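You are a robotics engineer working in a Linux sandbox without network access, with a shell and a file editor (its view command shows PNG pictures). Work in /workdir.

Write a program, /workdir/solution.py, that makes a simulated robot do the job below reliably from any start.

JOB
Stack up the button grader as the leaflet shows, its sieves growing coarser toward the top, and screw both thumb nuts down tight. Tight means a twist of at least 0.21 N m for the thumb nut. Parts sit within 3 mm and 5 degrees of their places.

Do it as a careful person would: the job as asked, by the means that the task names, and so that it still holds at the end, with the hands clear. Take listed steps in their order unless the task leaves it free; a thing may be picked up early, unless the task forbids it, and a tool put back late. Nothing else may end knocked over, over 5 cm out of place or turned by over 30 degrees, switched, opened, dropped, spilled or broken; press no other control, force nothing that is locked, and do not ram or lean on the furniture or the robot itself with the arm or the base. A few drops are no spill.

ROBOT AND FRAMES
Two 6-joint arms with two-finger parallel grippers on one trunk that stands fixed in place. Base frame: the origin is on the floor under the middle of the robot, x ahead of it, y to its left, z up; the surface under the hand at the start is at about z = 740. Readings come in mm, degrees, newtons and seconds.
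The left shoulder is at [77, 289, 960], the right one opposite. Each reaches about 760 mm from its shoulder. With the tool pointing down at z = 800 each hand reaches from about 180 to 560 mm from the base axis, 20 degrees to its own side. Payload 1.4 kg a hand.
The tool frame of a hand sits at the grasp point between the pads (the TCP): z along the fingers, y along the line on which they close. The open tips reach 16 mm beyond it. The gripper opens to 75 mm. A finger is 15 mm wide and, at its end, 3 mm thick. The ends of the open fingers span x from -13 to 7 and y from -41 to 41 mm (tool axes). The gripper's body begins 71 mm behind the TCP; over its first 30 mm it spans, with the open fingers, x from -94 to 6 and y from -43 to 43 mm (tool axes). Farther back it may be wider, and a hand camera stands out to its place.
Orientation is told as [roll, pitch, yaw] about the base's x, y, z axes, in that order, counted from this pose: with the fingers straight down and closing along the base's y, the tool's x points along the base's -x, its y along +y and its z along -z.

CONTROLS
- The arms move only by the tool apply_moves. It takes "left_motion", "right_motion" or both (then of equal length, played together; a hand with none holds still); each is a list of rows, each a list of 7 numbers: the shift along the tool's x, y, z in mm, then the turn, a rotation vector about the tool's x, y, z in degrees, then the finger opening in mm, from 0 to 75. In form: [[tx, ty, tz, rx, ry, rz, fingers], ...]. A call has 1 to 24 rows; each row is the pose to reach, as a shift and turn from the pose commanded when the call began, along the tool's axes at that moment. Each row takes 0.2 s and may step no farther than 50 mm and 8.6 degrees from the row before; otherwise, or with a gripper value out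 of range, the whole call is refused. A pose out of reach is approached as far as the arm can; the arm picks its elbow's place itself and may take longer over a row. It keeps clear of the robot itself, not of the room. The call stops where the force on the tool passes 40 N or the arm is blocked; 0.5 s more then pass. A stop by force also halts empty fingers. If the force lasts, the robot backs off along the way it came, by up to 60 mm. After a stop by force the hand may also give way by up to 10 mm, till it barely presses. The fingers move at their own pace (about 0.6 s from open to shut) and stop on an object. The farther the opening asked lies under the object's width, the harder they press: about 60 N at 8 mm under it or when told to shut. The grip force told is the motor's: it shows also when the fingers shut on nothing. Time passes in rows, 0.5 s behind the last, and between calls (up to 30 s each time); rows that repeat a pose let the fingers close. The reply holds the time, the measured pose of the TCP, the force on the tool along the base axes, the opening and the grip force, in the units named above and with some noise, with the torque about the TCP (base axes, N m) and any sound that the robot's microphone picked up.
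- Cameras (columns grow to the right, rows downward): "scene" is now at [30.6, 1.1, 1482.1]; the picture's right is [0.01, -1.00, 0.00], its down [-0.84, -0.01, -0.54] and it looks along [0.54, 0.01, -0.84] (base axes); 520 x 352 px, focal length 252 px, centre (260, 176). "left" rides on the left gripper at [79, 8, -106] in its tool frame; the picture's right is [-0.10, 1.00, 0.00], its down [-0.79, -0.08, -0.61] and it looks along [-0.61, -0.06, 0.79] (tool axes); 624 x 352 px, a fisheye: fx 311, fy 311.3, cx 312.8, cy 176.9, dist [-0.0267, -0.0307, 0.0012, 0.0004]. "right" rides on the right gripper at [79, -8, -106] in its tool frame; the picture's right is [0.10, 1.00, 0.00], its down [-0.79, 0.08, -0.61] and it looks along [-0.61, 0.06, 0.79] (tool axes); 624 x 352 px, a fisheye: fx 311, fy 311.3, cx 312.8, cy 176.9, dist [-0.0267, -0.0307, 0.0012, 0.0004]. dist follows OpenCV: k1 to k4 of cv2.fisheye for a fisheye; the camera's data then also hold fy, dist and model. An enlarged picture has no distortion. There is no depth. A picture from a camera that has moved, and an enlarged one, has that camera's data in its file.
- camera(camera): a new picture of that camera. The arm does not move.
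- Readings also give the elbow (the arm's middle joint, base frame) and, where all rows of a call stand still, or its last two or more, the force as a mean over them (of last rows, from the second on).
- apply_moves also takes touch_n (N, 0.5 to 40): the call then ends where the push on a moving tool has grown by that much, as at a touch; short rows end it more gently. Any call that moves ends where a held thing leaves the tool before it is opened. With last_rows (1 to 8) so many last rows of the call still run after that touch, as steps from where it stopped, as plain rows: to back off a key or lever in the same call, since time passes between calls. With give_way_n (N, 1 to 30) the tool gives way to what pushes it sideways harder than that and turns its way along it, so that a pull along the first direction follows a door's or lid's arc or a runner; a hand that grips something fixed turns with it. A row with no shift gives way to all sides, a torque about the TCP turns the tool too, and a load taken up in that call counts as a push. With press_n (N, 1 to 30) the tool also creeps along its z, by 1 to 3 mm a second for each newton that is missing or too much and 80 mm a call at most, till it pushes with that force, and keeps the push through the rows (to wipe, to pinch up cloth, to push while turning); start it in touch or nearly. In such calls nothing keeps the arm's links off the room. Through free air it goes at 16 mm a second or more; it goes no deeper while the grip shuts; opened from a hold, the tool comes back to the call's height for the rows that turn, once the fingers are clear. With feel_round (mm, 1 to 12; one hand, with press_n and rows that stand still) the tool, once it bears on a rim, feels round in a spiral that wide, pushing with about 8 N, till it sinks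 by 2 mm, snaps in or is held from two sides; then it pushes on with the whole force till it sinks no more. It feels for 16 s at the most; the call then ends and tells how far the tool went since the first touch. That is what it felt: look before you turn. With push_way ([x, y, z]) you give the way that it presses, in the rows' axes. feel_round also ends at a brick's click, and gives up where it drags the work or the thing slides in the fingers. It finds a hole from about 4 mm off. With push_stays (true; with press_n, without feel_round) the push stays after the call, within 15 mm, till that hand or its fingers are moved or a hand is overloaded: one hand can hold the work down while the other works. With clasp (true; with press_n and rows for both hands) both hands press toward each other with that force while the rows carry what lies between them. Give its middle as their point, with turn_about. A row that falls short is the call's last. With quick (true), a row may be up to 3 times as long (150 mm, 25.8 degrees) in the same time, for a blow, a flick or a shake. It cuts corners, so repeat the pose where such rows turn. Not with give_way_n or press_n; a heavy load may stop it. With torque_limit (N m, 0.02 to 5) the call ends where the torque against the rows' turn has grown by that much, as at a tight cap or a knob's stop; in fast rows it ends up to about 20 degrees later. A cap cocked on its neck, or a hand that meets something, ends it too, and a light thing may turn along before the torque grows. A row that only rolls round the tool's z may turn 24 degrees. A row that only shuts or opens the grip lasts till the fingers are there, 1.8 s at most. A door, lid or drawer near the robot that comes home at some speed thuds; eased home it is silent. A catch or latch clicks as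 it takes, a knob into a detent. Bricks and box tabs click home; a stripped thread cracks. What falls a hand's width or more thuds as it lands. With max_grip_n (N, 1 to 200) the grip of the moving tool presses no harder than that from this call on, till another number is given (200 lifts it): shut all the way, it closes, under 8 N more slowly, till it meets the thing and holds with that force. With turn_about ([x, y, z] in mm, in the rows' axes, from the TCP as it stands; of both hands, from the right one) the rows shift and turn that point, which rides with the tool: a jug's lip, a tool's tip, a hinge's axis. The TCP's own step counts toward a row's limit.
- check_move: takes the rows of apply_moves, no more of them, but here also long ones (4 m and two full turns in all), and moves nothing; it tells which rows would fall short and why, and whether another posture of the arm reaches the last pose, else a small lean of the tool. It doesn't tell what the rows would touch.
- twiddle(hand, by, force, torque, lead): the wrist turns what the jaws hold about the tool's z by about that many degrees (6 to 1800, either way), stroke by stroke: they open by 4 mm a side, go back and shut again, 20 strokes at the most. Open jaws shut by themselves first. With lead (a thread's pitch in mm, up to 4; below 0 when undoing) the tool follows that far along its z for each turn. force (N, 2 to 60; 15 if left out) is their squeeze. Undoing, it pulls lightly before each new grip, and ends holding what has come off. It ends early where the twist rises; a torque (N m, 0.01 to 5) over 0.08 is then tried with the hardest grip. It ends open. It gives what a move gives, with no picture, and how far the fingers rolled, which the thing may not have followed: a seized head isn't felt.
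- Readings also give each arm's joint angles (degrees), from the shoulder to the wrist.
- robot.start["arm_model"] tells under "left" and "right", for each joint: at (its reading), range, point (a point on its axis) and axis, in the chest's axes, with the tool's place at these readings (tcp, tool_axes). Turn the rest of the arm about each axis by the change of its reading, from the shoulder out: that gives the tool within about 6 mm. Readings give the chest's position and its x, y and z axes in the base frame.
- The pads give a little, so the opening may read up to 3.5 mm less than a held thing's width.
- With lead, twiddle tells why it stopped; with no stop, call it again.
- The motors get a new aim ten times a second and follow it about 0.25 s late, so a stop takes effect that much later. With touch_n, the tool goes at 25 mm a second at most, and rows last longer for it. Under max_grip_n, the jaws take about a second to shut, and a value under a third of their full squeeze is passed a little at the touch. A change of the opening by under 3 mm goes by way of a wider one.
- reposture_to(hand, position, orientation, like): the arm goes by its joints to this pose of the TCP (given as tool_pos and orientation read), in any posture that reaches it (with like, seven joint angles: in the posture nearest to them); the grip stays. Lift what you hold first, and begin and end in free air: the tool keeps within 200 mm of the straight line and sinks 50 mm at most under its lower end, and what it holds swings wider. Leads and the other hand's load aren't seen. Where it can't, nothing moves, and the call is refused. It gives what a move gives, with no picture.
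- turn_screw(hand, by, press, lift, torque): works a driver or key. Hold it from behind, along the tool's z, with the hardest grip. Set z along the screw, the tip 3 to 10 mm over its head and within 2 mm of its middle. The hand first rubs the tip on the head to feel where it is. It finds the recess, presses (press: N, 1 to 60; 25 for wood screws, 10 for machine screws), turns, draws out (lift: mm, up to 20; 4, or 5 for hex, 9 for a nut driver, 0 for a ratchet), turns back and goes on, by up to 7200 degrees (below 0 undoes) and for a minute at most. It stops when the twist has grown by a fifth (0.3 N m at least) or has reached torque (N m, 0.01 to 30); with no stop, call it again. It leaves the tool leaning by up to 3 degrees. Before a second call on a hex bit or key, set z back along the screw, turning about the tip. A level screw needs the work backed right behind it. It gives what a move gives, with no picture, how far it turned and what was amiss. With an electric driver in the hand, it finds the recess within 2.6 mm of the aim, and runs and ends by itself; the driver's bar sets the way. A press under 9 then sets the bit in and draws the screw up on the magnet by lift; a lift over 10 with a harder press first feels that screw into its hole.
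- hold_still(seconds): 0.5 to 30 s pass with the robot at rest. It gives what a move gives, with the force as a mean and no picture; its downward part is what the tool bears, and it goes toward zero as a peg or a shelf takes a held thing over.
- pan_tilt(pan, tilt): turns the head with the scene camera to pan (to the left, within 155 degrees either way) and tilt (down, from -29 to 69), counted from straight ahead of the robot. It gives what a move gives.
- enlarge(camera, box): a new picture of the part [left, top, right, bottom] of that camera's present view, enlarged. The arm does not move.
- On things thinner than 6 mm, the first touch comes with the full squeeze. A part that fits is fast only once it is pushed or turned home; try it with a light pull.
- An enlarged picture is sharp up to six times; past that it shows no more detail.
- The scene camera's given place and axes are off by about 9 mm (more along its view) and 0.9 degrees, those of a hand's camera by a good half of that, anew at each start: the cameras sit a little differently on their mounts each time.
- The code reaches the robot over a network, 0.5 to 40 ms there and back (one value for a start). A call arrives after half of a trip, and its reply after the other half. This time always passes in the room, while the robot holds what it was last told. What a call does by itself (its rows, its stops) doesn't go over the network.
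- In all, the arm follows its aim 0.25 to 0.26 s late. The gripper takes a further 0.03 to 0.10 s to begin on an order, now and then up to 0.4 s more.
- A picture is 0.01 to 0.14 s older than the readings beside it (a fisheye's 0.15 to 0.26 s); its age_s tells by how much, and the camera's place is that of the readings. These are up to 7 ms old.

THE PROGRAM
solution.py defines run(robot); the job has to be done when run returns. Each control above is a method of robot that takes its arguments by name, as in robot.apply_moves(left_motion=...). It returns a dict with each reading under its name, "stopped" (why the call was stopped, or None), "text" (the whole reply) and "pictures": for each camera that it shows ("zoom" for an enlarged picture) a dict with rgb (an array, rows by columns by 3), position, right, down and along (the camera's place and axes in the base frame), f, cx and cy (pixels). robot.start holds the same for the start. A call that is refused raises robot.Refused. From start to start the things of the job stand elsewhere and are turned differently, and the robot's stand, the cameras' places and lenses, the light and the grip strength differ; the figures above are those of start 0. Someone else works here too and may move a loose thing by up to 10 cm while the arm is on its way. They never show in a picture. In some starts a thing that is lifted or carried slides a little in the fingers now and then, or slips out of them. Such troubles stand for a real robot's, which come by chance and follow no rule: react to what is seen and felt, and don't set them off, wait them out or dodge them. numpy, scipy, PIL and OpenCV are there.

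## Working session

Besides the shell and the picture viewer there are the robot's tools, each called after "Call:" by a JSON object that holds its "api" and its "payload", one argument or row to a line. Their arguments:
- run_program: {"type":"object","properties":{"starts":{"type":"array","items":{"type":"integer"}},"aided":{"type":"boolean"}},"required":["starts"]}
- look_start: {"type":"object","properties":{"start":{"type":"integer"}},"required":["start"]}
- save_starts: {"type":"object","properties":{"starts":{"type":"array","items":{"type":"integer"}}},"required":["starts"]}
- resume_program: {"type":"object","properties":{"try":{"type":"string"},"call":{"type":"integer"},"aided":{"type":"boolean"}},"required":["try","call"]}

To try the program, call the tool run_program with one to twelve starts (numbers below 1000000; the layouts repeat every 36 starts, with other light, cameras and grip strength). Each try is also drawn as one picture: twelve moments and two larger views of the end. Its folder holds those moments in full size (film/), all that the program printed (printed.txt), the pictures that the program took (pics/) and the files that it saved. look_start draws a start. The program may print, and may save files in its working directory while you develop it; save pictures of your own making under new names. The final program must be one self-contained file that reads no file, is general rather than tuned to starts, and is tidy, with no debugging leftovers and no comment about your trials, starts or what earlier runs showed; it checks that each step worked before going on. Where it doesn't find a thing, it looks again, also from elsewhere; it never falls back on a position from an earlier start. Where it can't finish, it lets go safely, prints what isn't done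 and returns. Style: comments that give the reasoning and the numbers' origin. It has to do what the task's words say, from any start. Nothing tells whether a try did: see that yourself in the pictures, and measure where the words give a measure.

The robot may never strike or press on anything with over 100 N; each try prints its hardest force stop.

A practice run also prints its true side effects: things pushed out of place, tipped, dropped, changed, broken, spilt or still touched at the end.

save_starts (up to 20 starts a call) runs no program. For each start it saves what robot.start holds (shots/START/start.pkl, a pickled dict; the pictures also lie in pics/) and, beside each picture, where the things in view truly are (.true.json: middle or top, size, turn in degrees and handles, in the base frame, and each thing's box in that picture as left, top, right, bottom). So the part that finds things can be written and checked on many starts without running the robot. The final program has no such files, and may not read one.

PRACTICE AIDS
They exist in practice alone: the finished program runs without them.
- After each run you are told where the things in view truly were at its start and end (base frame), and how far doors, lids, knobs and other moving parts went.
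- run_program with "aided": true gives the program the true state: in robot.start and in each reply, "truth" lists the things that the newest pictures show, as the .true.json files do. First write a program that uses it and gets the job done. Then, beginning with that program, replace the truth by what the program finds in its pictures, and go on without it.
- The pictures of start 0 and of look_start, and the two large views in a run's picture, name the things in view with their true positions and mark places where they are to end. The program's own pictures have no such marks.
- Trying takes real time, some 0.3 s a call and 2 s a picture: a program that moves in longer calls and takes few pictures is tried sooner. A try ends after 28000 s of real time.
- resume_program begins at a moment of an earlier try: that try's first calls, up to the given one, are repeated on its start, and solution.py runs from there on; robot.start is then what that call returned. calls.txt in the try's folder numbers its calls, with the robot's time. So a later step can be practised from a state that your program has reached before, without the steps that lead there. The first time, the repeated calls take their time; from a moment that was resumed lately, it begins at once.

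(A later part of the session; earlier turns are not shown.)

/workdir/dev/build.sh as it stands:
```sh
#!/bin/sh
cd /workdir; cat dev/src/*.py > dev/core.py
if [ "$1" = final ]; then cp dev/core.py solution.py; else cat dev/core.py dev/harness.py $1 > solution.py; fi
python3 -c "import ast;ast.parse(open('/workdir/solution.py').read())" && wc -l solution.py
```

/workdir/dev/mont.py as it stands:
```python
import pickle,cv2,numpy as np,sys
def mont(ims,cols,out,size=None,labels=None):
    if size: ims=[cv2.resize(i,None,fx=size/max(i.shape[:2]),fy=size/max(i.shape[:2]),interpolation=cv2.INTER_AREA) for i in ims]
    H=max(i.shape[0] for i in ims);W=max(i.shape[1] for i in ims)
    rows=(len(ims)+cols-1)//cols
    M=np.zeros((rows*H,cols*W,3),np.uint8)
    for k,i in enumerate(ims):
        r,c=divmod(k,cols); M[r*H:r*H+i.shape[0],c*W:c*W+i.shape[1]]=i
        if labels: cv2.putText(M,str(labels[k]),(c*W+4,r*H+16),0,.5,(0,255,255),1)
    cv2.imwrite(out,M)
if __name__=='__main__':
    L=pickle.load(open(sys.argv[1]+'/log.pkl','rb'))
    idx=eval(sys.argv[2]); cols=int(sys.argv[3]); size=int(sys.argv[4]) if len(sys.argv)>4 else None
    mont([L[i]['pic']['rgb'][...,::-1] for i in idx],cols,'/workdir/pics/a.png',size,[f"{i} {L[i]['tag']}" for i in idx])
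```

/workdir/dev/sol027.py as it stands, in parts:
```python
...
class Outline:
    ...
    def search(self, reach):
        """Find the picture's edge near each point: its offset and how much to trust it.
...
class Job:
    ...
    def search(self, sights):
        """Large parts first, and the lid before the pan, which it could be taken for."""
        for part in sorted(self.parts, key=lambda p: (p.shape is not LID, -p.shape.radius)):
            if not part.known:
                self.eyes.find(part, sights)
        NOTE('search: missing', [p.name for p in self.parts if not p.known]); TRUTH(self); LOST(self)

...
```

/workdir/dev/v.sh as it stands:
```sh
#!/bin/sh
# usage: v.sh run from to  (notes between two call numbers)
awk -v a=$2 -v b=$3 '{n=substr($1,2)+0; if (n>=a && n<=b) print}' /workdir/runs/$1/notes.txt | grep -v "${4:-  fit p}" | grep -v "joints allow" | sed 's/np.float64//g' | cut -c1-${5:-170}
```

```bash
cd /workdir; dev/v.sh 027_start45 85 175 'TEXT|landed' 200 | head -130
```

```text
[85 164s]   fit p33.1 right f=410 base=1.00 purp=0.05
[85 164s]   fit p33.2 right f=410 base=1.00
[85 164s]   fit p33.3 right f=410 purp=0.09
[85 164s]   fit p33.4 right f=410 purp=0.12
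[85 164s] TROUBLE the purple sieve is not where it was seen
[85 164s] CHECKPOINT 85
[96 174s]   fit p40.1 scene f=1616 purp=0.88
[96 174s] search: missing []
[96 174s]   err base(-22.3,-12.7,-0.5) catc(-23.5,-10.8,0.5) pink(-21.4,-12.3,0.5) teal(-23.2,-11.9,0.5) oran(-21.5,-10.7,0.5) purp(-23.0,-12.9,0.5) lid(-21.4,-11.8,0.5) clam(-21.9,-10.7,-0.0) coll(-2
[96 174s] hardship inf
[96 174s]   drag 67.0 35 2.33 2.77 2.77
[96 174s]   drag -67.0 35 2.33 2.77 2.77
[96 174s]   drag 67.0 55 2.13 2.82 2.77
[96 174s]   drag -67.0 55 2.14 2.82 2.77
[96 174s]   drag 67.0 75 1.95 2.88 2.77
[96 174s]   drag -67.0 75 1.95 2.89 2.77
[96 174s]   drag 67.0 100 1.78 3.03 2.77
[96 174s]   drag -67.0 100 1.79 3.04 2.77
[96 174s] rehearsed catch pan 1.05
[96 174s] rehearsed pink sieve 0.92
[96 174s] rehearsed teal sieve 1.15
[96 174s] rehearsed orange sieve 1.35
[96 174s] rehearsed purple sieve 2.01
[96 174s] rehearsed lid 0.83
[96 174s] rehearsed clamp bar 1.29
[96 174s] rehearsed collar 0.46
[96 174s] rehearsed collar 0.46
[96 174s] rehearsed thumb nut 0.49
[96 174s] rehearsed thumb nut 0.45
[96 174s] DRAG 67.0 [-35   0   0] 0.51 ('left', 58, ((-24.0), 105, array([ 0.57, -0.2 , -0.  ])))
[100 199s]   fit p41.1 left f=313 purp=1.00
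[103 202s]   fit p42.1 left f=313 base=1.00 purp=1.00
[104 205s]     landed [ 0.65  0.01 -0.86 -0.02  0.02 -0.02]
[107 213s] dragged [-29.75  15.9   -0.61   0.09   0.64   3.1 ] [15.1, 0.5, 0.1] gra(612,103,828 y-167 t0)
[112 218s]   fit p43.1 left f=313 purp=1.00
[112 218s]   err base(-24.8,-12.8,-0.5)
[112 218s] CHECKPOINT 112
[112 218s] PICK catch pan 1.03 left 35 ((-56.0), 60, array([ 0., -0., -0.]))
[116 226s]   fit p44.1 left f=438 catc=0.95 teal=0.86
[119 229s]   fit p45.1 left f=422 catc=0.86 teal=0.74
[120 231s]     landed [ 0.98 -0.66  1.51 -0.3  -0.15 -0.32]
[121 233s] gripped catch pan 3.8 34.1 [ 0.81 -0.4   1.68 -0.16 -0.06 -0.31]
[121 233s]   err catc(-24.6,-10.7,-0.5)
[124 236s]   fit p46.1 left f=488 catc=0.87
[124 236s]   fit p46.2 left f=488 
[124 236s] in hand True [-1.92  0.26 -0.35 -0.05 -0.13  0.03]
[124 236s]   err catc(-22.9,-11.5,1.0)
[124 236s] place heading -16.0 0.31
[128 244s]   fit p47.1 left f=368 catc=0.88
[128 244s]   fit p47.2 left f=368 base=0.97 pink=1.00 purp=0.91
[131 248s]   fit p48.1 left f=326 catc=0.83
[131 248s]   fit p48.2 left f=326 catc=0.85
[131 248s]   fit p48.3 left f=326 base=0.40 pink=0.69 purp=0.73
[131 248s]   fit p48.4 left f=326 pink=0.69 purp=0.67
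[131 248s]   fit p48.5 left f=326 base=0.82
[131 248s] seen catc base pink purp [-2.02  1.39 25.85  0.01 -0.06 -0.18]
[131 248s]   err base(-20.5,-16.0,-0.5) catc(-21.6,-11.7,0.3)
[132 251s]     landed [-0.47  0.17 -1.63  0.05 -0.02  0.03]
[134 252s]   fit p49.1 left f=330 catc=0.89
[134 252s]   fit p49.2 left f=330 base=0.67 pink=0.72 purp=0.73
[134 252s] seen catc base pink purp [ 0.64  0.25 15.   -0.05 -0.   -0.14]
[134 252s]   err base(-20.5,-16.3,-0.5) catc(-21.8,-12.0,-0.5)
[135 254s] down 2 [ 1.74  0.    6.97 -0.12 -0.61  0.11] [-1.1, 0.2, 2.3]
[136 259s] wiggled [-0.73  1.48  4.37 -0.12 -0.14 -0.1 ] [-11.5, 2.5, 2.5]
[137 260s] down -1.5 [-0.76  1.48  3.96 -0.11 -0.08 -0.1 ] [-3.1, 2.8, 3.2]
[138 265s] wiggled [-2.    2.53  2.66 -0.15 -0.13 -0.01] [-8.4, 1.1, 3.2]
[141 267s]   fit p50.1 left f=330 catc=0.82
[141 267s]   fit p50.2 left f=330 catc=0.82
[141 267s]   fit p50.3 left f=330 catc=0.82
[141 267s]   fit p50.4 left f=330 base=0.85 pink=0.73 purp=0.79
[141 267s] seen catc base pink purp [-1.63  0.03 21.9  -0.16  0.12 -0.16]
[141 267s]   err base(-20.4,-16.3,-0.5) catc(-22.0,-12.3,0.4)
[142 269s]     landed [ 0.49  1.11  1.1   0.06 -0.11 -0.09]
[144 272s]     landed [ 1.29  0.25  2.45  0.14 -0.33  0.09]
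[146 275s]     landed [ 1.26  0.16  1.53 -0.01 -0.08 -0.04]
[148 276s]   fit p51.1 left f=330 catc=0.89
[148 276s]   fit p51.2 left f=330 base=0.76 pink=0.70 purp=0.67
[148 276s] seen catc base pink purp [-1.2  -0.17 11.92  0.01 -0.   -0.03]
[148 276s]   err base(-20.4,-16.4,-0.5) catc(-21.7,-12.6,0.4)
[149 278s] down 2 [ 1.75 -0.21  6.49 -0.45 -0.48 -0.3 ] [-1.2, -0.7, 2.8]
[150 283s] wiggled [ 1.24 -0.38  5.   -0.57 -0.52 -0.1 ] [-10.8, 3.0, 1.8]
[151 284s] down -1.5 [ 1.85 -1.1   5.01 -0.48 -0.7  -0.15] [-2.7, 1.1, 2.8]
[152 289s] wiggled [ 3.95 -1.05  5.72 -0.5  -0.92 -0.12] [-11.6, 3.2, 1.5]
[155 291s]   fit p52.1 left f=329 catc=0.85
[155 291s]   fit p52.2 left f=329 base=0.91 pink=0.76 purp=0.67
[155 291s] seen catc base pink purp [ 0.66  0.59 27.94 -0.23 -0.2  -0.22]
[155 291s]   err base(-20.5,-16.4,-0.5) catc(-21.9,-12.8,0.4 t1)
[156 293s]     landed [ 0.53  0.36  0.24  0.11 -0.09 -0.11]
[158 294s]   fit p53.1 left f=331 catc=0.90
[158 294s]   fit p53.2 left f=331 base=0.75 pink=0.66 purp=0.73
[158 294s] seen catc base pink purp [-0.26  0.71 12.96 -0.16  0.04  0.07]
[158 294s]   err base(-20.5,-16.4,-0.5) catc(-21.8,-11.7,0.4)
[159 296s] down 2 [-1.79  3.13  4.71  0.04  0.25  0.17] [-3.9, 0.2, 3.1]
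[160 301s] wiggled [-2.74  3.06  2.48 -0.11  0.23 -0.2 ] [-6.3, 0.5, 0.6]
[161 302s] down -1.5 [-1.95  2.8  -0.16  0.08  0.22  0.12] [-7.3, 3.2, 3.5]
[163 303s]   fit p54.1 left f=335 catc=0.96
[163 303s]   fit p54.2 left f=335 base=0.65 pink=0.64 purp=0.68
[163 303s] down seen [-1.52  3.16  0.31  0.08  0.08  0.11]
[163 303s]   err base(-20.5,-16.5,-0.5) catc(-21.3,-12.1,-0.2)
[167 307s]   fit p55.1 left f=540 base=0.75 catc=0.46 purp=0.69
[167 307s]   fit p55.2 left f=540 base=0.73 purp=0.69
[167 307s]   fit p55.3 left f=540 catc=0.76
[167 307s] released catch pan True [0.22 2.76 0.31 0.08 0.02 0.  ]
[167 307s]   err base(-20.5,-16.4,-0.5) catc(-20.8,-12.7,-0.2)
[168 311s] CHECKPOINT 168
[168 311s] PICK pink sieve 0.97 left 35 ((0.0), 60, array([ 0., -0., -0.]))
[172 316s]   fit p56.1 left f=541 pink=0.90
[175 319s]   fit p57.1 left f=516 pink=0.80
```

```bash
cd /workdir/dev; cat fits.py; python3 fits.py ../runs/027_start45 43.1,47.2,48.3,48.5,54.2,55.2 3 620
```

```text
import sys,cv2
from mont import mont
d=sys.argv[1];ids=sys.argv[2].split(',');cols=int(sys.argv[3]);size=int(sys.argv[4]) if len(sys.argv)>4 else None
mont([cv2.imread(f"{d}/fit/{i if '.' in i else i+'.1'}.jpg") for i in ids],cols,'/workdir/pics/a.png',size,ids)
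```

View /workdir/pics/a.png

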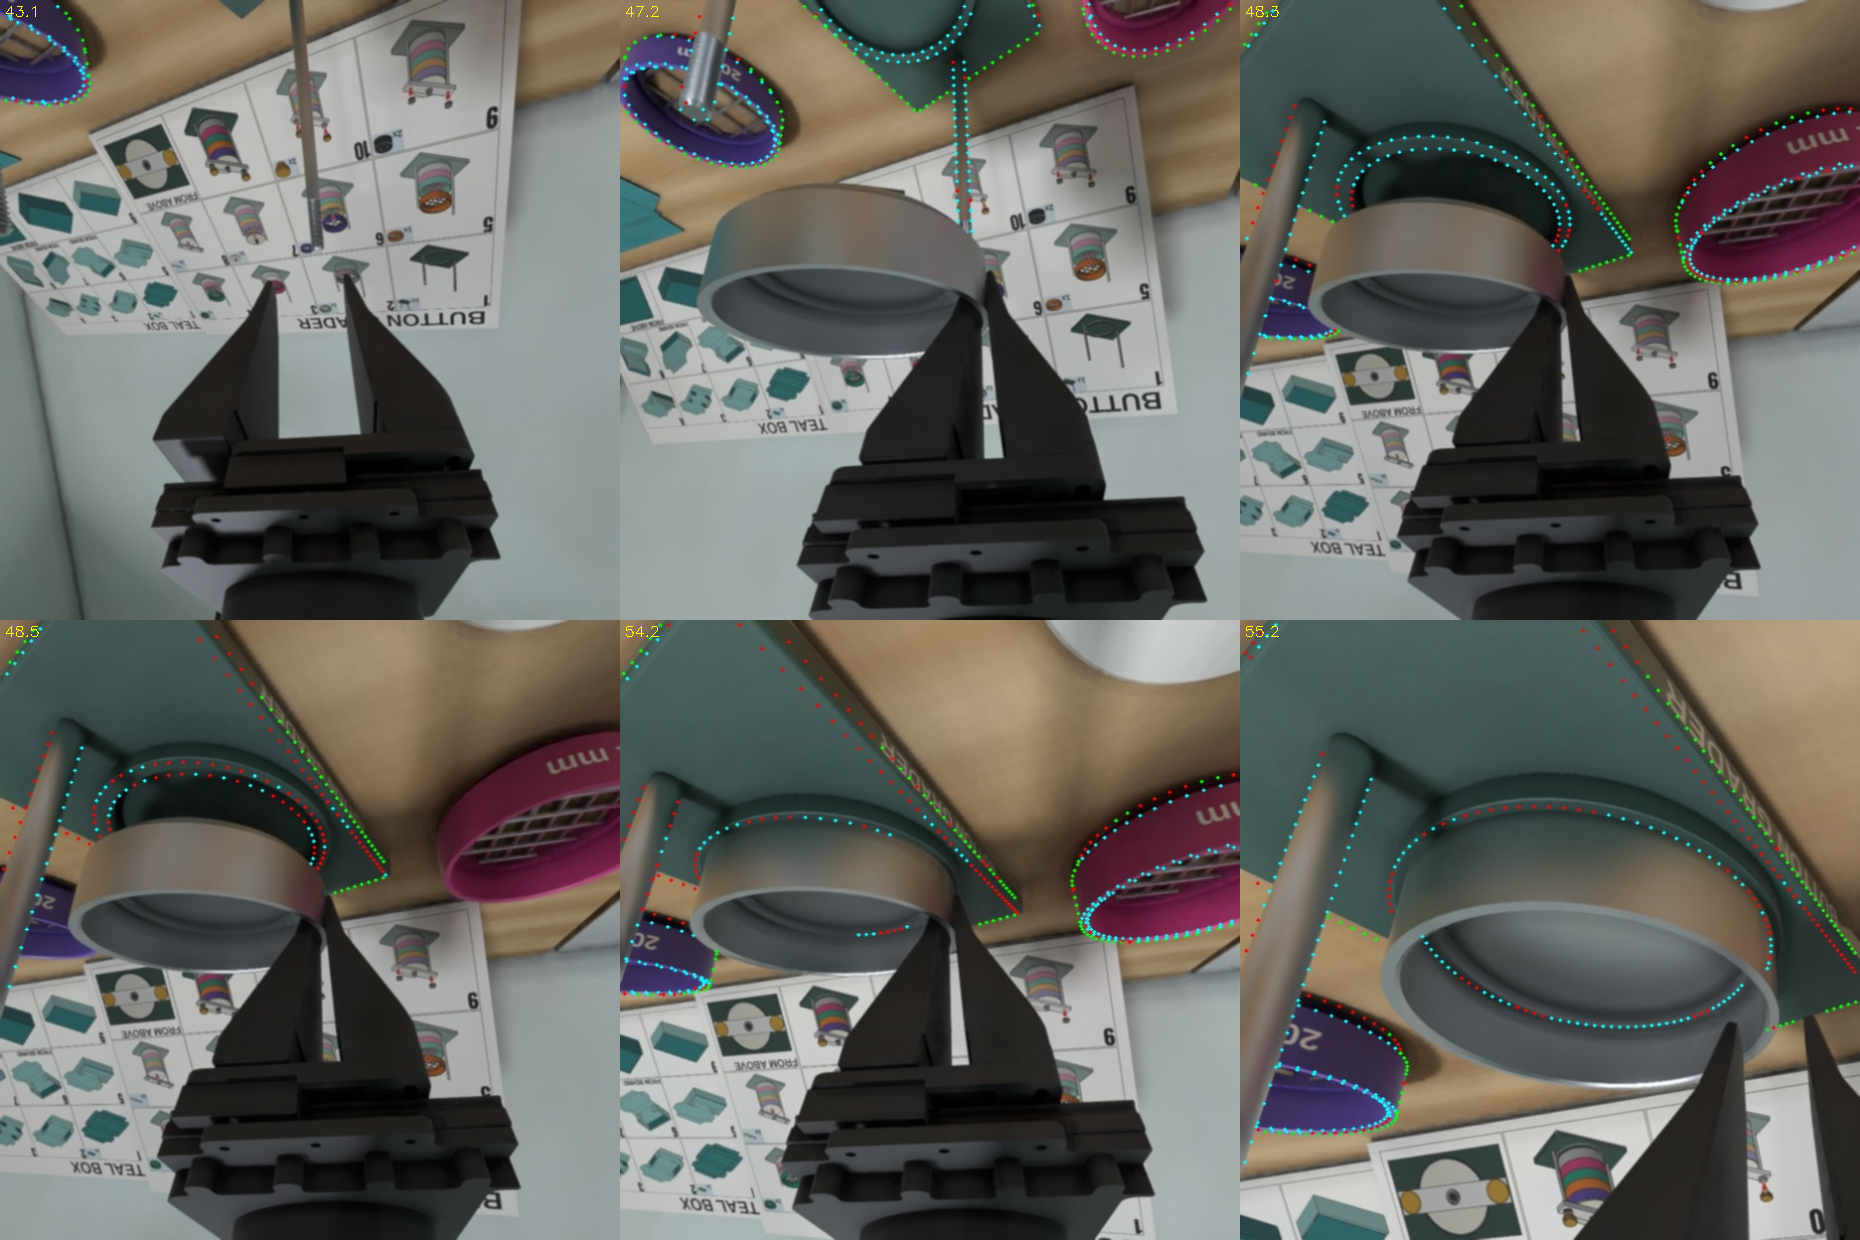

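```bash
cd /workdir; dev/v.sh 027_start40 1 330 'TEXT|landed|  fit p|rehearsed|drag ' 170 | grep -E "err|PICK|released|DRAG|dragged|TROUBLE|down seen" | cut -c1-150 | head -100
```

```text
[22 4s]   err base(-2.8,16.8,-0.5) catc(2.9,11.6,0.5) pink(-8.6,18.9,0.5) teal(1.5,14.9,0.5) oran(-8.4,11.4,0.5) purp(1.0,18.4,0.5) lid(-7.5,14.8,0.5)
[35 36s]   err base(-2.6,15.8,-0.5) catc(2.0,11.3,0.5) pink(-7.4,17.6,0.5) teal(0.9,14.0,0.5) oran(-7.5,11.5,0.5) purp(0.6,16.8,0.5) lid(-6.5,14.0,0.5
[51 73s]   err base(-3.4,14.9,-0.5) catc(0.3,10.9,0.5) pink(-7.5,16.6,0.5) teal(-0.5,13.3,0.5) oran(-7.7,11.6,0.5) purp(-0.8,15.5,0.5) lid(-6.7,13.6,0
[51 73s] PICK catch pan 1.26 right 35 ((-8.0), 60, array([ 0.,  0., -0.]))
[60 95s]   err catc(1.2,10.0,-0.5)
[63 98s]   err catc(0.1,11.3,0.1 t1)
[70 113s]   err base(-3.2,15.0,-0.5) catc(-3.0,15.3,-0.5)
[75 119s]   err base(-3.2,15.0,-0.5) catc(-3.2,15.6,-0.1)
[79 123s] down seen [-0.64 -0.24  0.18 -0.01  0.04 -0.07]
[79 123s]   err base(-3.2,15.0,-0.5) catc(-3.5,15.4,-0.3)
[83 127s] released catch pan True [-0.35 -0.12  0.28  0.    0.04 -0.  ]
[83 127s]   err base(-3.1,15.1,-0.5) catc(-3.1,15.7,-0.2)
[84 130s] PICK pink sieve 1.23 left 41 ((-24.0), 60, array([ 0., -0., -0.]))
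[97 158s]   err pink(-8.3,16.0,-0.5)
[100 160s]   err pink(-6.9,17.3,0.3 t1)
[106 171s]   err catc(-3.2,15.2,-0.4) pink(-3.6,15.1,0.5 t1)
[111 177s]   err catc(-3.1,15.1,-0.3) pink(-3.5,15.1,0.2)
[115 181s] down seen [ 1.5   0.26  0.68  0.07 -0.45  0.08]
[115 181s]   err catc(-4.1,15.1,-0.3) pink(-3.2,14.9,0.2)
[119 185s] released pink sieve True [-0.24 -0.32  1.06  0.11 -0.03  0.  ]
[119 185s]   err base(-3.1,14.9,-0.5) pink(-3.8,15.6,0.6)
[120 188s] PICK teal sieve 1.02 right 35 ((24.0), 60, array([ 0.,  0., -0.]))
[133 216s]   err teal(0.7,13.3,-0.5)
[136 219s]   err teal(-0.9,13.9,0.1 t1)
[143 233s]   err pink(-3.4,15.4,-0.4) teal(-4.3,15.5,-0.8 t5)
[146 236s]   err pink(-3.2,15.6,-0.4) teal(-4.2,15.7,0.2)
[150 240s] down seen [ 0.6  -1.01  0.66 -0.11 -0.26 -0.04]
[150 240s]   err pink(-3.1,16.6,-0.4) teal(-4.0,15.7,0.2)
[154 245s] released teal sieve True [-0.61 -0.94  1.22 -0.05  0.17  0.  ]
[154 245s]   err base(-3.0,15.0,-0.4) teal(-4.2,15.3,0.8)
[155 248s] PICK orange sieve 1.03 right 35 ((72.0), 60, array([ 0.,  0., -0.]))
[166 266s]   err oran(-7.0,13.8,0.5)
[169 269s]   err oran(-8.4,11.5,0.7 t1)
[175 278s]   err teal(-4.3,15.8,-0.4) oran(-3.5,16.5,-0.7 t1)
[178 282s]   err teal(-4.1,15.7,-0.4) oran(-3.3,16.1,0.1)
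[182 286s] down seen [ 1.14 -0.91  0.26 -0.18 -0.38  0.19]
[182 286s]   err teal(-3.1,15.8,-0.4) oran(-2.6,16.4,-0.2 t1)
[186 290s] released orange sieve True [-0.28 -0.74  0.91 -0.02  0.17  0.  ]
[186 290s]   err base(-2.9,15.1,-0.4) oran(-4.3,15.7,0.5)
[187 293s] PICK purple sieve 0.99 right 35 ((16.0), 60, array([ 0.,  0., -0.]))
[198 310s]   err purp(1.8,15.5,-0.5)
[201 313s]   err purp(0.7,15.2,1.3)
[207 322s]   err oran(-4.1,16.3,-0.3) purp(-4.8,15.4,-0.2)
[214 332s]   err oran(-4.0,16.2,-0.3) purp(-4.2,15.9,-0.3)
[218 336s] down seen [ 0.25 -1.11  0.51 -0.09 -0.2  -0.01]
[218 336s]   err oran(-3.0,17.2,-0.3) purp(-3.9,16.6,0.1)
[222 340s] released purple sieve True [-0.3  -0.65  1.25 -0.13  0.19 -0.  ]
[222 340s]   err base(-2.9,15.1,-0.4) purp(-3.3,15.7,0.8)
[223 342s] PICK lid 0.99 left 41 ((-16.0), 60, array([ 0., -0., -0.]))
[236 369s]   err lid(-6.9,14.8,0.5)
[239 372s]   err lid(-6.6,14.5,0.5)
[246 384s]   err purp(-3.5,16.5,-0.4) lid(-4.3,17.1,-0.1)
[251 391s]   err purp(-3.4,16.5,-0.4) lid(-3.4,16.9,-0.1)
[255 395s] down seen [ 2.64 -0.87  0.17  0.02 -0.81 -0.06]
[255 395s]   err purp(-4.4,18.4,-0.4) lid(-3.0,17.3,-0.2)
[259 399s] released lid True [ 0.05 -0.53  0.92 -0.29 -0.14  0.  ]
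[259 399s]   err base(-2.9,15.1,-0.4) lid(-4.4,19.0,0.5)
[260 402s] PICK clamp bar 2.53 right 46 ((100.05057692646858), 60, array([ 0.,  0., -0.]))
[277 436s]   err clam(-1.8,12.4,-0.0)
[280 439s]   err clam(-4.4,12.1,-0.0)
[287 449s]   err lid(-4.4,19.0,-0.4) clam(-2.3,17.4,3.8)
[292 455s]   err lid(-4.5,18.9,-0.5) clam(-3.7,16.1,2.6)
[297 466s] down seen [ 1.83 -0.04  1.1  -0.26 -0.51 -0.05]
[297 466s]   err lid(-3.5,16.2,-0.3) clam(-3.4,16.8,-0.3)
[301 470s] released clamp bar True [ 0.67 -0.02  0.97 -0.06  0.15  0.02]
[301 470s]   err base(-2.8,15.1,-0.4) clam(-3.6,15.8,0.5)
[302 472s] PICK collar 0.59 right 28 ((16.0), (200.0368126956405), array([ 0.,  0., -0.]))
[311 487s]   err coll(-3.0,12.9,-0.0)
[314 491s]   err coll(-3.6,14.9,0.3)
[320 500s]   err clam(-3.4,15.1,-0.2) coll(-3.4,15.8,0.2 t1)
[323 505s]   err clam(-3.4,15.0,-0.2) coll(-3.0,16.1,0.6 t1)
[329 520s] down seen [ 0.52  0.75  2.39  0.25  1.29 -0.05]
[329 520s]   err clam(-3.4,15.0,-0.2) coll(-2.1,16.8,-0.0)
```

```bash
cd /workdir; cat > dev/offs.py <<'EOF'
import sys,re,glob,pickle,numpy as np
np.set_printoptions(precision=1,suppress=True,linewidth=200)
for d in sorted(glob.glob('/workdir/runs/'+sys.argv[1])):
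    cur=None; out=[]
    for ln in open(d+'/notes.txt'):
        m=re.search(r'PICK (\w+)',ln)
        if m: cur=m.group(1)[:4]
        m=re.search(r'down seen \[(.*?)\]',ln)
        if m:
            v=np.array(m.group(1).split(),float); out.append(f'{cur}({v[0]:.1f},{v[1]:.1f})')
    print(d[-8:],' '.join(out[:8]))
EOF
python3 dev/offs.py '027_*'; ls runs/027_start40 | head -30; grep -n "down\|wiggled" runs/027_start40/notes.txt | sed -n 1,24p | cut -c1-120
```

```text
_start39 catc(1.1,0.2) pink(1.5,-0.2) teal(1.9,-0.3) oran(1.3,0.3) purp(1.3,-0.1) lid(1.5,-0.2) clam(0.4,-1.0) coll(0.6,-0.2)
_start40 catc(-0.6,-0.2) pink(1.5,0.3) teal(0.6,-1.0) oran(1.1,-0.9) purp(0.2,-1.1) lid(2.6,-0.9) clam(1.8,-0.0) coll(0.5,0.8)
_start41 catc(-0.1,0.4) pink(-0.1,0.6) teal(0.4,-0.1) oran(0.5,0.4) purp(0.6,-1.1) lid(1.1,0.3) clam(-0.4,-0.6) coll(-0.0,-0.5)
_start42 catc(-1.4,-1.1) pink(-0.0,1.0) teal(1.4,0.6) oran(0.7,1.0) purp(2.3,-0.9) lid(1.5,-0.2) clam(-0.9,0.6) coll(-0.1,0.3)
_start43 catc(-1.5,-1.3) pink(1.1,-1.0) teal(0.4,-0.5) oran(1.9,0.1) purp(1.2,0.9) lid(2.0,0.6) clam(0.8,-1.4) coll(-0.7,-0.6)
_start44 catc(0.1,0.4) pink(-1.0,-0.9) teal(0.6,0.0) oran(0.4,-0.9) purp(1.3,-1.1) lid(1.5,0.2) clam(-0.1,-0.4) coll(0.1,-0.3)
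_start45 catc(-1.5,3.2) pink(0.7,0.7) teal(0.2,0.3) oran(0.1,-0.2) purp(2.1,-0.4) lid(1.5,0.0) clam(0.9,1.7) coll(0.2,0.7)
_start47 catc(0.2,0.6) pink(1.2,-0.0) teal(0.1,0.3) oran(0.4,0.1) purp(0.4,-0.5) lid(0.8,-0.2) clam(1.2,0.1) coll(-0.5,-0.4)
_start49 catc(-0.8,0.2) pink(2.1,-0.5) teal(1.1,-0.7) oran(3.0,-1.3) purp(0.8,-0.8) lid(0.4,0.8) clam(1.3,0.5) coll(1.0,0.8)
_start51 catc(0.5,-0.5) pink(0.4,-1.2) teal(1.3,-0.5) oran(0.6,-0.6) purp(-0.4,-0.4) lid(2.0,-0.3) clam(1.7,-1.1) coll(0.8,0.6)
_start52 catc(-1.2,2.2) pink(0.5,0.4) teal(1.3,-0.4) oran(-0.8,-0.4) purp(0.9,-0.6) lid(0.8,-0.6) clam(-0.4,-0.9) coll(-0.3,-0.0)
_start55 catc(-1.3,-1.1) pink(0.4,-0.7) teal(1.0,-0.6) oran(0.1,0.3) purp(0.8,-0.8) lid(2.2,0.0) clam(-0.3,-0.9) coll(-0.4,-0.0)
calls.txt
ck_120.bin
ck_155.bin
ck_187.bin
ck_223.bin
ck_260.bin
ck_302.bin
ck_345.bin
ck_383.bin
ck_51.bin
ck_537.bin
ck_698.bin
ck_84.bin
film
film.png
fit
log.pkl
notes.txt
pics
printed.txt
solution.py
76:[76 121s] down 2 [-0.66  0.32  1.34  0.29  0.15  0.13] [0.4, -0.5, 0.8]
77:[77 122s] down -1.5 [-1.1  -0.21 -0.4   0.04  0.12 -0.07] [-3.9, -2.8, 1.8]
80:[79 123s] down seen [-0.64 -0.24  0.18 -0.01  0.04 -0.07]
114:[112 179s] down 2 [-0.18 -0.76  1.19 -0.16  0.16 -0.22] [-1.7, 0.4, 0.8]
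115:[113 180s] down -1.5 [ 1.25  0.68  0.74  0.1  -0.48  0.09] [1.3, -1.1, 1.6]
119:[115 181s] down seen [ 1.5   0.26  0.68  0.07 -0.45  0.08]
154:[147 238s] down 2 [-1.04 -0.67  1.76 -0.15  0.09 -0.08] [0.1, 0.9, 1.2]
155:[148 240s] down -1.5 [ 0.64 -0.87  0.23 -0.   -0.37 -0.01] [0.2, 1.0, 4.0]
159:[150 240s] down seen [ 0.6  -1.01  0.66 -0.11 -0.26 -0.04]
195:[179 284s] down 2 [ 0.32 -0.5   2.75 -0.1  -0.33 -0.16] [-1.7, -1.3, 0.2]
196:[180 285s] down -1.5 [ 1.16 -0.46  0.03 -0.16 -0.42  0.16] [-6.2, -4.0, 1.1]
200:[182 286s] down seen [ 1.14 -0.91  0.26 -0.18 -0.38  0.19]
238:[215 334s] down 2 [ 0.17 -0.3   1.2  -0.08 -0.16  0.04] [4.8, 3.2, 4.2]
239:[216 334s] down -1.5 [-0.06 -0.81  0.36 -0.01 -0.15 -0.05] [-0.1, 0.3, 2.9]
243:[218 336s] down seen [ 0.25 -1.11  0.51 -0.09 -0.2  -0.01]
279:[252 393s] down 2 [ 2.09 -0.67  3.38 -0.06 -0.5   0.25] [-3.4, 2.0, -0.4]
280:[253 394s] down -1.5 [ 2.3  -0.76  0.42  0.03 -0.6  -0.07] [-7.9, 3.5, -0.6]
284:[255 395s] down seen [ 2.64 -0.87  0.17  0.02 -0.81 -0.06]
319:[293 457s] down 26 [-0.22  0.49 26.55  0.2  -0.46  0.27] [12.5, 5.1, 0.5]
320:[294 460s] down -1.5 [ 0.5   0.03  2.55 -0.1  -0.53 -0.14] [6.2, 2.0, 1.5]
321:[295 465s] wiggled [-0.17  0.74  0.47 -0.08 -0.47 -0.09] [-12.0, -5.8, -2.1]
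324:[297 466s] down seen [ 1.83 -0.04  1.1  -0.26 -0.51 -0.05]
357:[324 508s] down 14 [ 0.09 -0.09 17.38 -0.32 -0.33 -0.13] [6.7, 3.6, 2.3]
358:[325 512s] wiggled [-1.03  0.79 14.03 -0.04 -0.13 -0.01] [-2.6, -0.6, -0.5]
```

```bash
cd /workdir; for s in 42 55 51 41 39 52; do echo == $s; grep -n "TROUBLE\|REFUSED" runs/027_start$s/notes.txt | cut -c1-160; done; n=$(grep -n TROUBLE runs/027_start42/notes.txt | head -1 | cut -d: -f1); sed -n "$((n-14)),$((n+1))p" runs/027_start42/notes.txt | cut -c1-220
```

```text
== 42
671:[759 1269s] TROUBLE the left arm stopped: out of reach
683:[774 1288s] TROUBLE the left arm stopped: out of reach
== 55
768:[891 1523s] TROUBLE the left arm stopped: out of reach
781:[905 1545s] TROUBLE the left arm stopped: out of reach
792:[919 1568s] TROUBLE the left arm stopped: out of reach
814:[952 1624s] TROUBLE the right arm stopped: out of reach
== 51
540:[560 918s] TROUBLE the thumb nut has left the fingers
== 41
75:[87 168s] TROUBLE the left arm stopped: out of reach
== 39
493:[510 846s] TROUBLE the thumb nut is not where it was seen
== 52
289:[257 410s] TROUBLE the clamp bar is not where it was seen
[741 1246s] SWEEP 0.85 ('left', 35, (np.float64(-16.0), 30, 0)) [-80.  48.]
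[744 1250s]   fit p141.1 left f=350 purp=0.56 lid=0.97 clam=1.00 coll=0.94 thum=0.86 thum=0.70
[747 1254s]   fit p142.1 left f=676 clam=0.97 coll=0.95 thum=0.58
[747 1254s] watch clam coll thum 0.03 0.07
[747 1254s]   err base(10.2,-0.6,-0.2) thum(10.4,-1.0,-0.6)
[750 1259s]   turn 40.0 0.23 gra(534,96,828 y-107 t0) col(515,33,903 y73 t0) col(554,161,902 y-150 t0) thu(514,32,918 y-73 t0) thu(554,160,918 y-153 t0)
[751 1260s]   turn 32.0 0.25 gra(534,96,828 y-107 t0) col(515,33,903 y73 t0) col(554,161,902 y-150 t0) thu(514,32,918 y-73 t0) thu(554,160,917 y-161 t0)
[752 1261s]   turn 24.0 0.41 gra(534,96,828 y-107 t0) col(515,33,903 y73 t0) col(554,161,902 y-150 t0) thu(514,32,918 y-73 t0) thu(554,160,917 y-169 t0)
[753 1262s]   turn 16.0 0.27 gra(534,96,828 y-107 t0) col(515,33,903 y73 t0) col(554,161,902 y-150 t0) thu(514,32,918 y-73 t0) thu(554,160,917 y-177 t0)
[754 1263s]   turn 8.0 0.36 gra(534,96,828 y-107 t0) col(515,33,903 y73 t0) col(554,161,902 y-150 t0) thu(514,32,918 y-73 t0) thu(554,160,917 y176 t0)
[755 1264s]   turn 0.0 0.4 gra(534,96,828 y-107 t0) col(515,33,903 y73 t0) col(554,161,902 y-150 t0) thu(514,32,918 y-73 t0) thu(554,160,917 y169 t0)
[756 1265s]   turn -8.0 0.42 gra(534,96,828 y-107 t0) col(515,33,903 y73 t0) col(554,161,902 y-150 t0) thu(514,32,918 y-73 t0) thu(554,160,917 y161 t0)
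[757 1266s]   turn -16.0 0.47 gra(534,96,828 y-107 t0) col(515,33,903 y73 t0) col(554,161,902 y-150 t0) thu(514,32,918 y-73 t0) thu(554,160,917 y154 t0)
[758 1268s]   TEXT left hand out of reach, approached as far as the arm can: row 1 (row 1: the arm can't take that pose from this posture; short by 0.0 mm and 3.0 degrees)
[759 1269s] TROUBLE the left arm stopped: out of reach
[759 1269s] CHECKPOINT 759
```

```bash
cd /workdir; cat runs/027_start*/notes.txt | grep TEXT | sed 's/^\[[^]]*\] *//; s/[0-9.-]\+/N/g' | sort | uniq -c | sort -rn | cut -c1-260 | head -20; cat dev/snap.py; cat dev/resume.sh
```

```text
      5 TEXT left hand out of reach, approached as far as the arm can: row N (row N: the arm can't take that pose from this posture; short by N mm and N degrees)
      1 TEXT stopped in row N (left hand): the held thing left the tool; the commanded pose is now the measured one
      1 TEXT right hand out of reach, approached as far as the arm can: row N (row N: the arm can't take that pose from this posture; short by N mm and N degrees)
      1 TEXT left hand out of reach, approached as far as the arm can: row N (row N: the arm would meet the robot's body; short by N mm and N degrees)
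# usage: snap.py module run  -> snaps/run.pkl : state before every hand look
import sys,pickle,os,importlib,zlib
S=importlib.import_module(sys.argv[1]);d='/workdir/runs/'+sys.argv[2]
class Done(BaseException): pass
class Fake:
    class Refused(Exception): pass
    def __init__(s,d): s.start,s.log=pickle.load(open(d+'/log.pkl','rb'));s.i=0
    def __getattr__(s,name):
        def f(**k):
            if s.i>=len(s.log) or s.log[s.i][0]!=name: print('replay ends at',s.i,name); raise Done()
            r=s.log[s.i][2];s.i+=1
            if isinstance(r,str): raise s.Refused(r)
            s.last=r
            return r
        return f
S.H.dir='/workdir/pics/replay'+sys.argv[2];os.makedirs(S.H.dir,exist_ok=True);S.Eyes.absorb=S._absorb;S.CHECKPOINT=lambda j:0
F=Fake(d);out=[];J=[]
_i=S.Job.__init__
def init(self,r): _i(self,r);J.append(self)
S.Job.__init__=init
_s=S.Eyes.study
def study(self,sight,wanted=()):
    j=J[0];keep=j.room.foreign,j.room.floor,j.eyes.table,j.eyes.clear;j.room.foreign=j.room.floor=j.eyes.table=j.eyes.clear=None
    out.append(dict(pic=S.H.pic,n=S.H.n,job=zlib.compress(pickle.dumps(S.ENCODE(j))),cam=sight.camera.name,picture=F.last['pictures']['zoom'],wanted=[j.parts.index(p) for p in wanted],truth=S.H.truth))
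    j.room.foreign,j.room.floor,j.eyes.table,j.eyes.clear=keep
    return _s(self,sight,wanted)
S.Eyes.study=study
try: S.run(Fake.__new__(Fake) if 0 else F)
except Done: pass
os.makedirs('/workdir/snaps',exist_ok=True);pickle.dump(out,open('/workdir/snaps/'+sys.argv[2]+'.pkl','wb'));print(len(out),F.i,len(F.log))
#!/bin/sh
# usage: resume.sh runs/X/ck_N.bin [extra]
cd /workdir; dev/build.sh $2; echo "RESUME = '$(base64 -w0 $1)'" >> solution.py
```

```bash
cd /workdir; dev/v.sh 027_start39 500 530 'TEXT|landed' 200 | head -22; echo; dev/v.sh 027_start52 245 275 'TEXT|landed' 200 | head -20; echo; dev/v.sh 027_start51 548 575 'landed' 230 | head -24;  echo; dev/v.sh 027_start41 78 90 'landed' 230 | head -14
```

```text
[502 824s] CHECKPOINT 502
[502 824s] PICK thumb nut 1.74 right 50 ((56.0), 60, array([ 0.,  0., -0.]))
[510 846s]   fit p114.1 right f=810 thum=0.39
[510 846s]   fit p114.2 right f=810 
[510 846s]   fit p114.3 right f=810 thum=0.47
[510 846s]   fit p114.4 right f=810 thum=0.48
[510 846s] TROUBLE the thumb nut is not where it was seen
[510 846s] CHECKPOINT 510
[521 859s]   fit p121.1 scene f=1368 thum=0.97
[521 859s] search: missing []
[521 859s]   err base(-6.8,-2.2,-0.4) catc(-8.4,-2.6,-0.3) pink(-7.4,-3.4,-0.3) teal(-7.4,-2.7,-0.4) oran(-7.8,-3.0,-0.5) purp(-8.1,-2.8,-0.5) lid(-7.1,-2.5,-0.4) clam(-7.5,-3.1,-0.1) coll(-7.8,-2.7,-
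[521 859s] PICK thumb nut 2.24 right 50 ((88.0), 60, array([ 0.,  0., -0.]))
[526 872s]   fit p122.1 right f=859 thum=0.58
[529 874s]   fit p123.1 right f=819 thum=0.50
[530 876s]     landed [ 2.58  1.19  2.37  0.3  -0.33 -0.2 ]

[245 393s] down 2 [-0.36 -0.82  0.19 -0.09 -0.12  0.02] [-2.6, -0.2, -0.1]
[246 394s] down -1.5 [ 0.48 -0.81 -0.31 -0.12 -0.31  0.03] [1.9, -0.9, 3.5]
[248 395s]   fit p74.1 left f=313 lid=0.97
[248 395s]   fit p74.2 left f=313 base=1.00 catc=0.06 pink=0.35 teal=0.91 oran=0.82 purp=0.76
[248 395s]   fit p74.3 left f=313 base=1.00 teal=0.91 oran=0.82 purp=0.68
[248 395s] down seen [ 0.79 -0.63 -0.13 -0.13 -0.35  0.01]
[248 395s]   err purp(-5.6,20.3,-0.5) lid(-5.1,19.9,-0.6)
[252 400s]   fit p75.1 left f=313 pink=0.19 teal=0.89 oran=0.78 purp=0.79 lid=0.97
[252 400s]   fit p75.2 left f=313 teal=0.89 oran=0.78 purp=0.79 lid=0.97
[252 400s] released lid True [ 0.05 -0.51  0.48 -0.15 -0.31 -0.  ]
[252 400s]   err base(-4.6,20.7,-0.5) lid(-5.6,20.2,-0.0)
[253 402s] CHECKPOINT 253
[253 402s] PICK clamp bar 0.75 left 28 ((-85.65313636389169), (200.01088173059247), array([ 0., -0., -0.]))
[257 410s]   fit p76.1 left f=655 clam=0.36 thum=0.82 thum=0.62
[257 410s]   fit p76.2 left f=655 thum=0.83 thum=0.76
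[257 410s]   fit p76.3 left f=655 clam=0.36
[257 410s]   fit p76.4 left f=655 clam=0.36
[257 410s] TROUBLE the clamp bar is not where it was seen
[257 410s] CHECKPOINT 257
[268 423s]   fit p83.1 scene f=1305 clam=1.00

[551 907s]   fit p119.1 left f=804 thum=0.71
[554 909s]   fit p120.1 left f=759 thum=0.58
[556 913s] gripped thumb nut 31.0 30.4 [ 1.04  0.14  0.63 -0.24 -0.37 -0.  ]
[556 913s]   err thum(5.1,-2.6,-0.5)
[557 915s]   TEXT stopped in row 7 (left hand): the held thing left the tool; the commanded pose is now the measured one
[560 918s] TROUBLE the thumb nut has left the fingers
[560 918s] CHECKPOINT 560
[571 930s]   fit p127.1 scene f=1252 thum=1.00
[571 930s] search: missing []
[571 930s]   err base(2.0,-2.0,-0.4) catc(2.2,-2.4,-0.3) pink(3.1,-2.5,-0.0) teal(3.2,-1.4,-0.1) oran(3.3,-1.9,-0.5) purp(3.0,-1.8,-0.3) lid(3.9,-1.5,-0.4) clam(4.1,-1.6,-0.1) coll(3.8,-1.7,0.1) coll(2.0,-1.4,-0.4) thum(2.5,-0.9,0
[571 930s] PICK thumb nut 1.15 left 41 ((-72.0), 60, array([ 0., -0., -0.]))

[78 154s] rehearsed collar 0.46
[78 154s] rehearsed collar 0.35
[78 154s] rehearsed thumb nut 0.27
[78 154s] rehearsed thumb nut 0.35
[78 154s] CHECKPOINT 78
[78 154s] PICK catch pan 1.21 left 28 ((-120.0), 60, array([ 0., -0., -0.]))
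[82 163s]   fit p33.1 left f=425 catc=0.99
[85 166s]   fit p34.1 left f=409 catc=0.88 thum=0.48
[85 166s]   fit p34.2 left f=409 catc=0.89
[86 168s]   TEXT left hand out of reach, approached as far as the arm can: row 7 (row 7: the arm would meet the robot's body; short by 3.0 mm and 0.0 degrees)
[87 168s] TROUBLE the left arm stopped: out of reach
[87 168s] CHECKPOINT 87
[88 170s] PICK catch pan 1.48 left 35 ((-56.0), 60, array([ 0., -0., -0.]))
```

```bash
cd /workdir/dev; python3 - <<'EOF'
import cv2
from mont import mont
L=[('39','114.1'),('39','114.4'),('39','123.1'),('52','76.1'),('52','74.2'),('51','120.1')]
mont([cv2.imread(f"../runs/027_start{s}/fit/{i}.jpg") for s,i in L],3,'/workdir/pics/a.png',560,[s+':'+i for s,i in L])
EOF
```

```text
(no output)
```

View /workdir/pics/a.png

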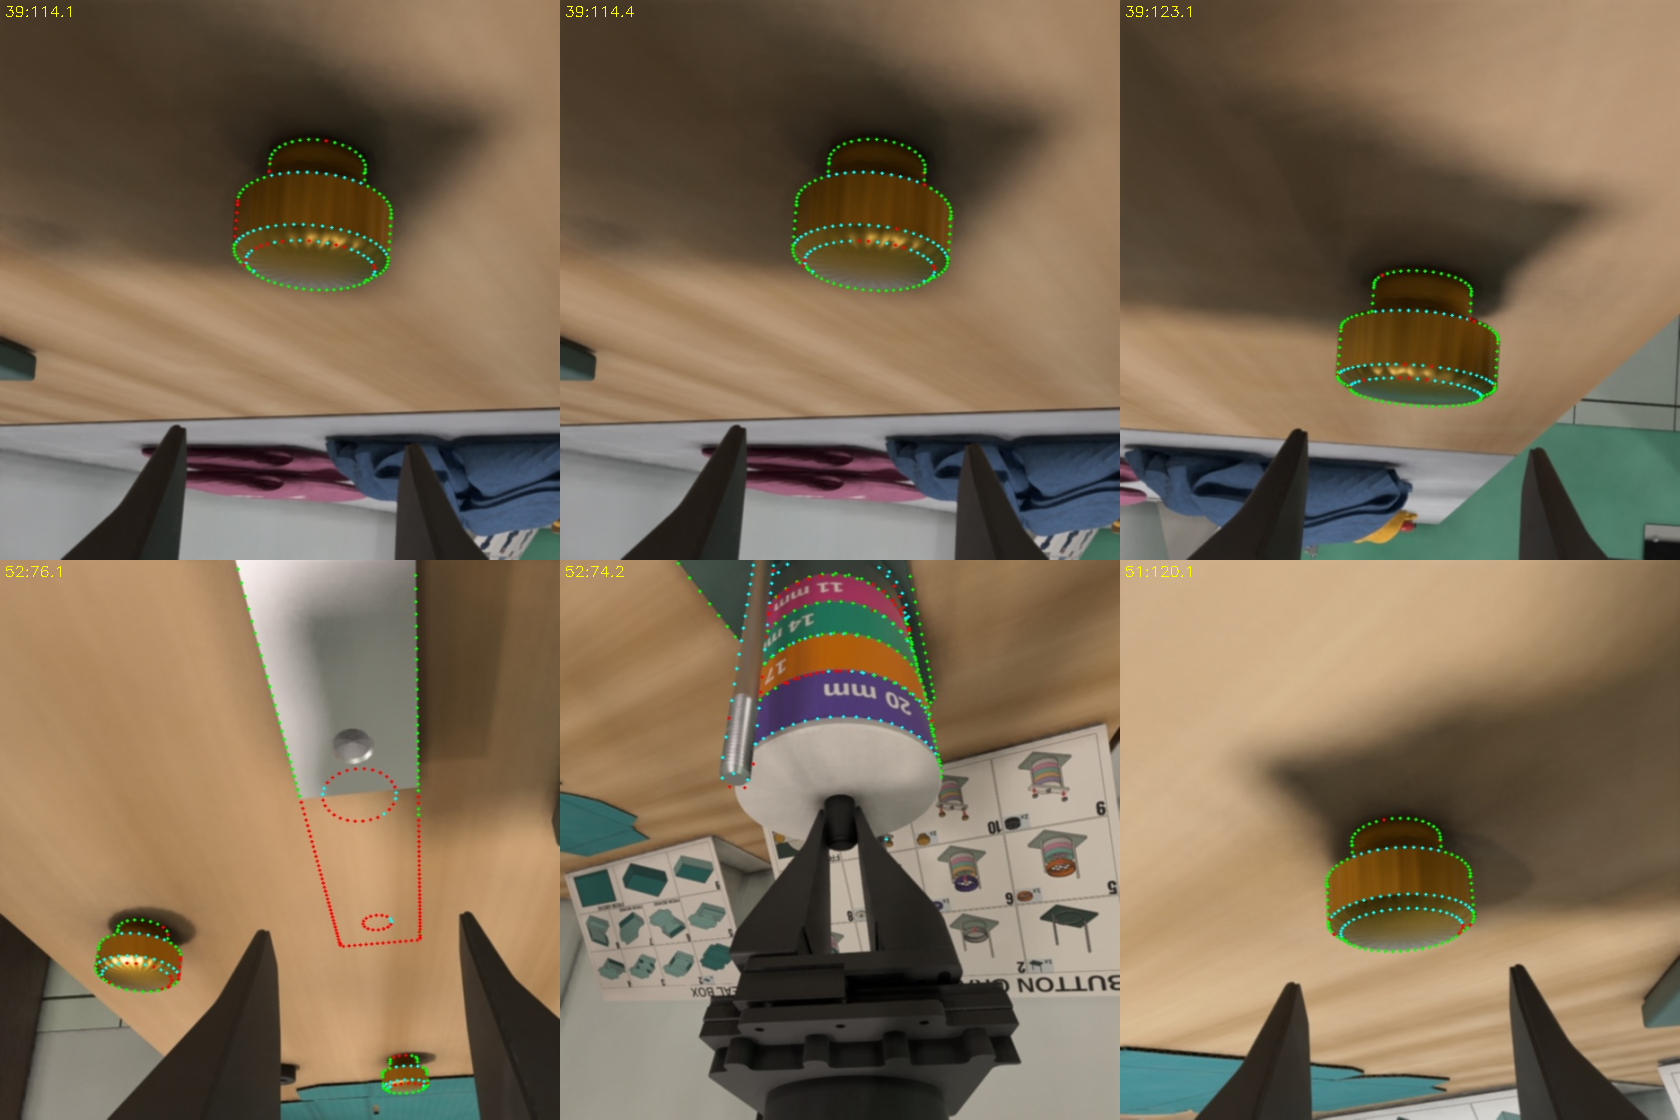

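```bash
cd /workdir/dev; export OMP_NUM_THREADS=1 OPENBLAS_NUM_THREADS=1; ls ../snaps; df -h /workdir | tail -1; (for s in 39 45 41 43 47 51; do python3 snap.py sol027 027_start$s; done > /tmp/snapA.txt 2>&1 &) ; (for s in 52 40 42 44 49 55; do python3 snap.py sol027 027_start$s; done > /tmp/snapB.txt 2>&1 &) ; grep cpu ../runs/027_start*/notes.txt; ls
```

```text
023_start1.pkl
023_start2.pkl
023_start7.pkl
dr_023_start1.pkl
dr_023_start2.pkl
dr_023_start7.pkl
/dev/vda        252G  7.4G   74G  10% /
../runs/027_start39/notes.txt:[873 1425s] cpu 95.05 pictures 149
../runs/027_start40/notes.txt:[859 1414s] cpu 94.39 pictures 145
../runs/027_start41/notes.txt:[763 1206s] cpu 118.68 pictures 148
../runs/027_start42/notes.txt:[835 1376s] cpu 104.02 pictures 151
../runs/027_start43/notes.txt:[789 1234s] cpu 96.96 pictures 143
../runs/027_start44/notes.txt:[738 1178s] cpu 101.97 pictures 139
../runs/027_start45/notes.txt:[975 1502s] cpu 126.69 pictures 167
../runs/027_start47/notes.txt:[842 1283s] cpu 99.06 pictures 150
../runs/027_start49/notes.txt:[888 1420s] cpu 103.16 pictures 145
../runs/027_start51/notes.txt:[857 1348s] cpu 92.51 pictures 155
../runs/027_start52/notes.txt:[796 1249s] cpu 95.49 pictures 151
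../runs/027_start55/notes.txt:[973 1668s] cpu 175.22 pictures 165
bed.py
bench.py
bench2.py
bench3.py
bodyfit.py
build.sh
cal1.pkl
cal1.py
cal2.py
cal3.py
col0.py
col1.py
core.py
drives.py
e1.py
e2.py
e3.py
e4.py
e5.py
e6.py
e7.py
e8.py
efit.py
efit2.py
fing1.py
fing2.pkl
fing2.py
fit0.py
fit1.py
fits.py
geo.py
geo2.py
geo3.py
harness.py
ikfit.py
ikfit2.py
ikres.py
kin0.py
land.py
lay.py
layouts.pkl
lays.py
lays2.py
lays3.py
lays4.py
leadfit.py
leads.py
lib0.py
mont.py
nutfit.py
offs.py
plot_t.py
replay.py
resume.sh
shapes1.py
snap.py
sol023.py
sol027.py
src
stiff.py
t_eye.py
th.pkl
tones.pkl
top.py
v.sh
x_body.py
x_cam.py
x_ik.py
x_nut.py
x_nut2.py
x_nut3.py
x_rec.py
```

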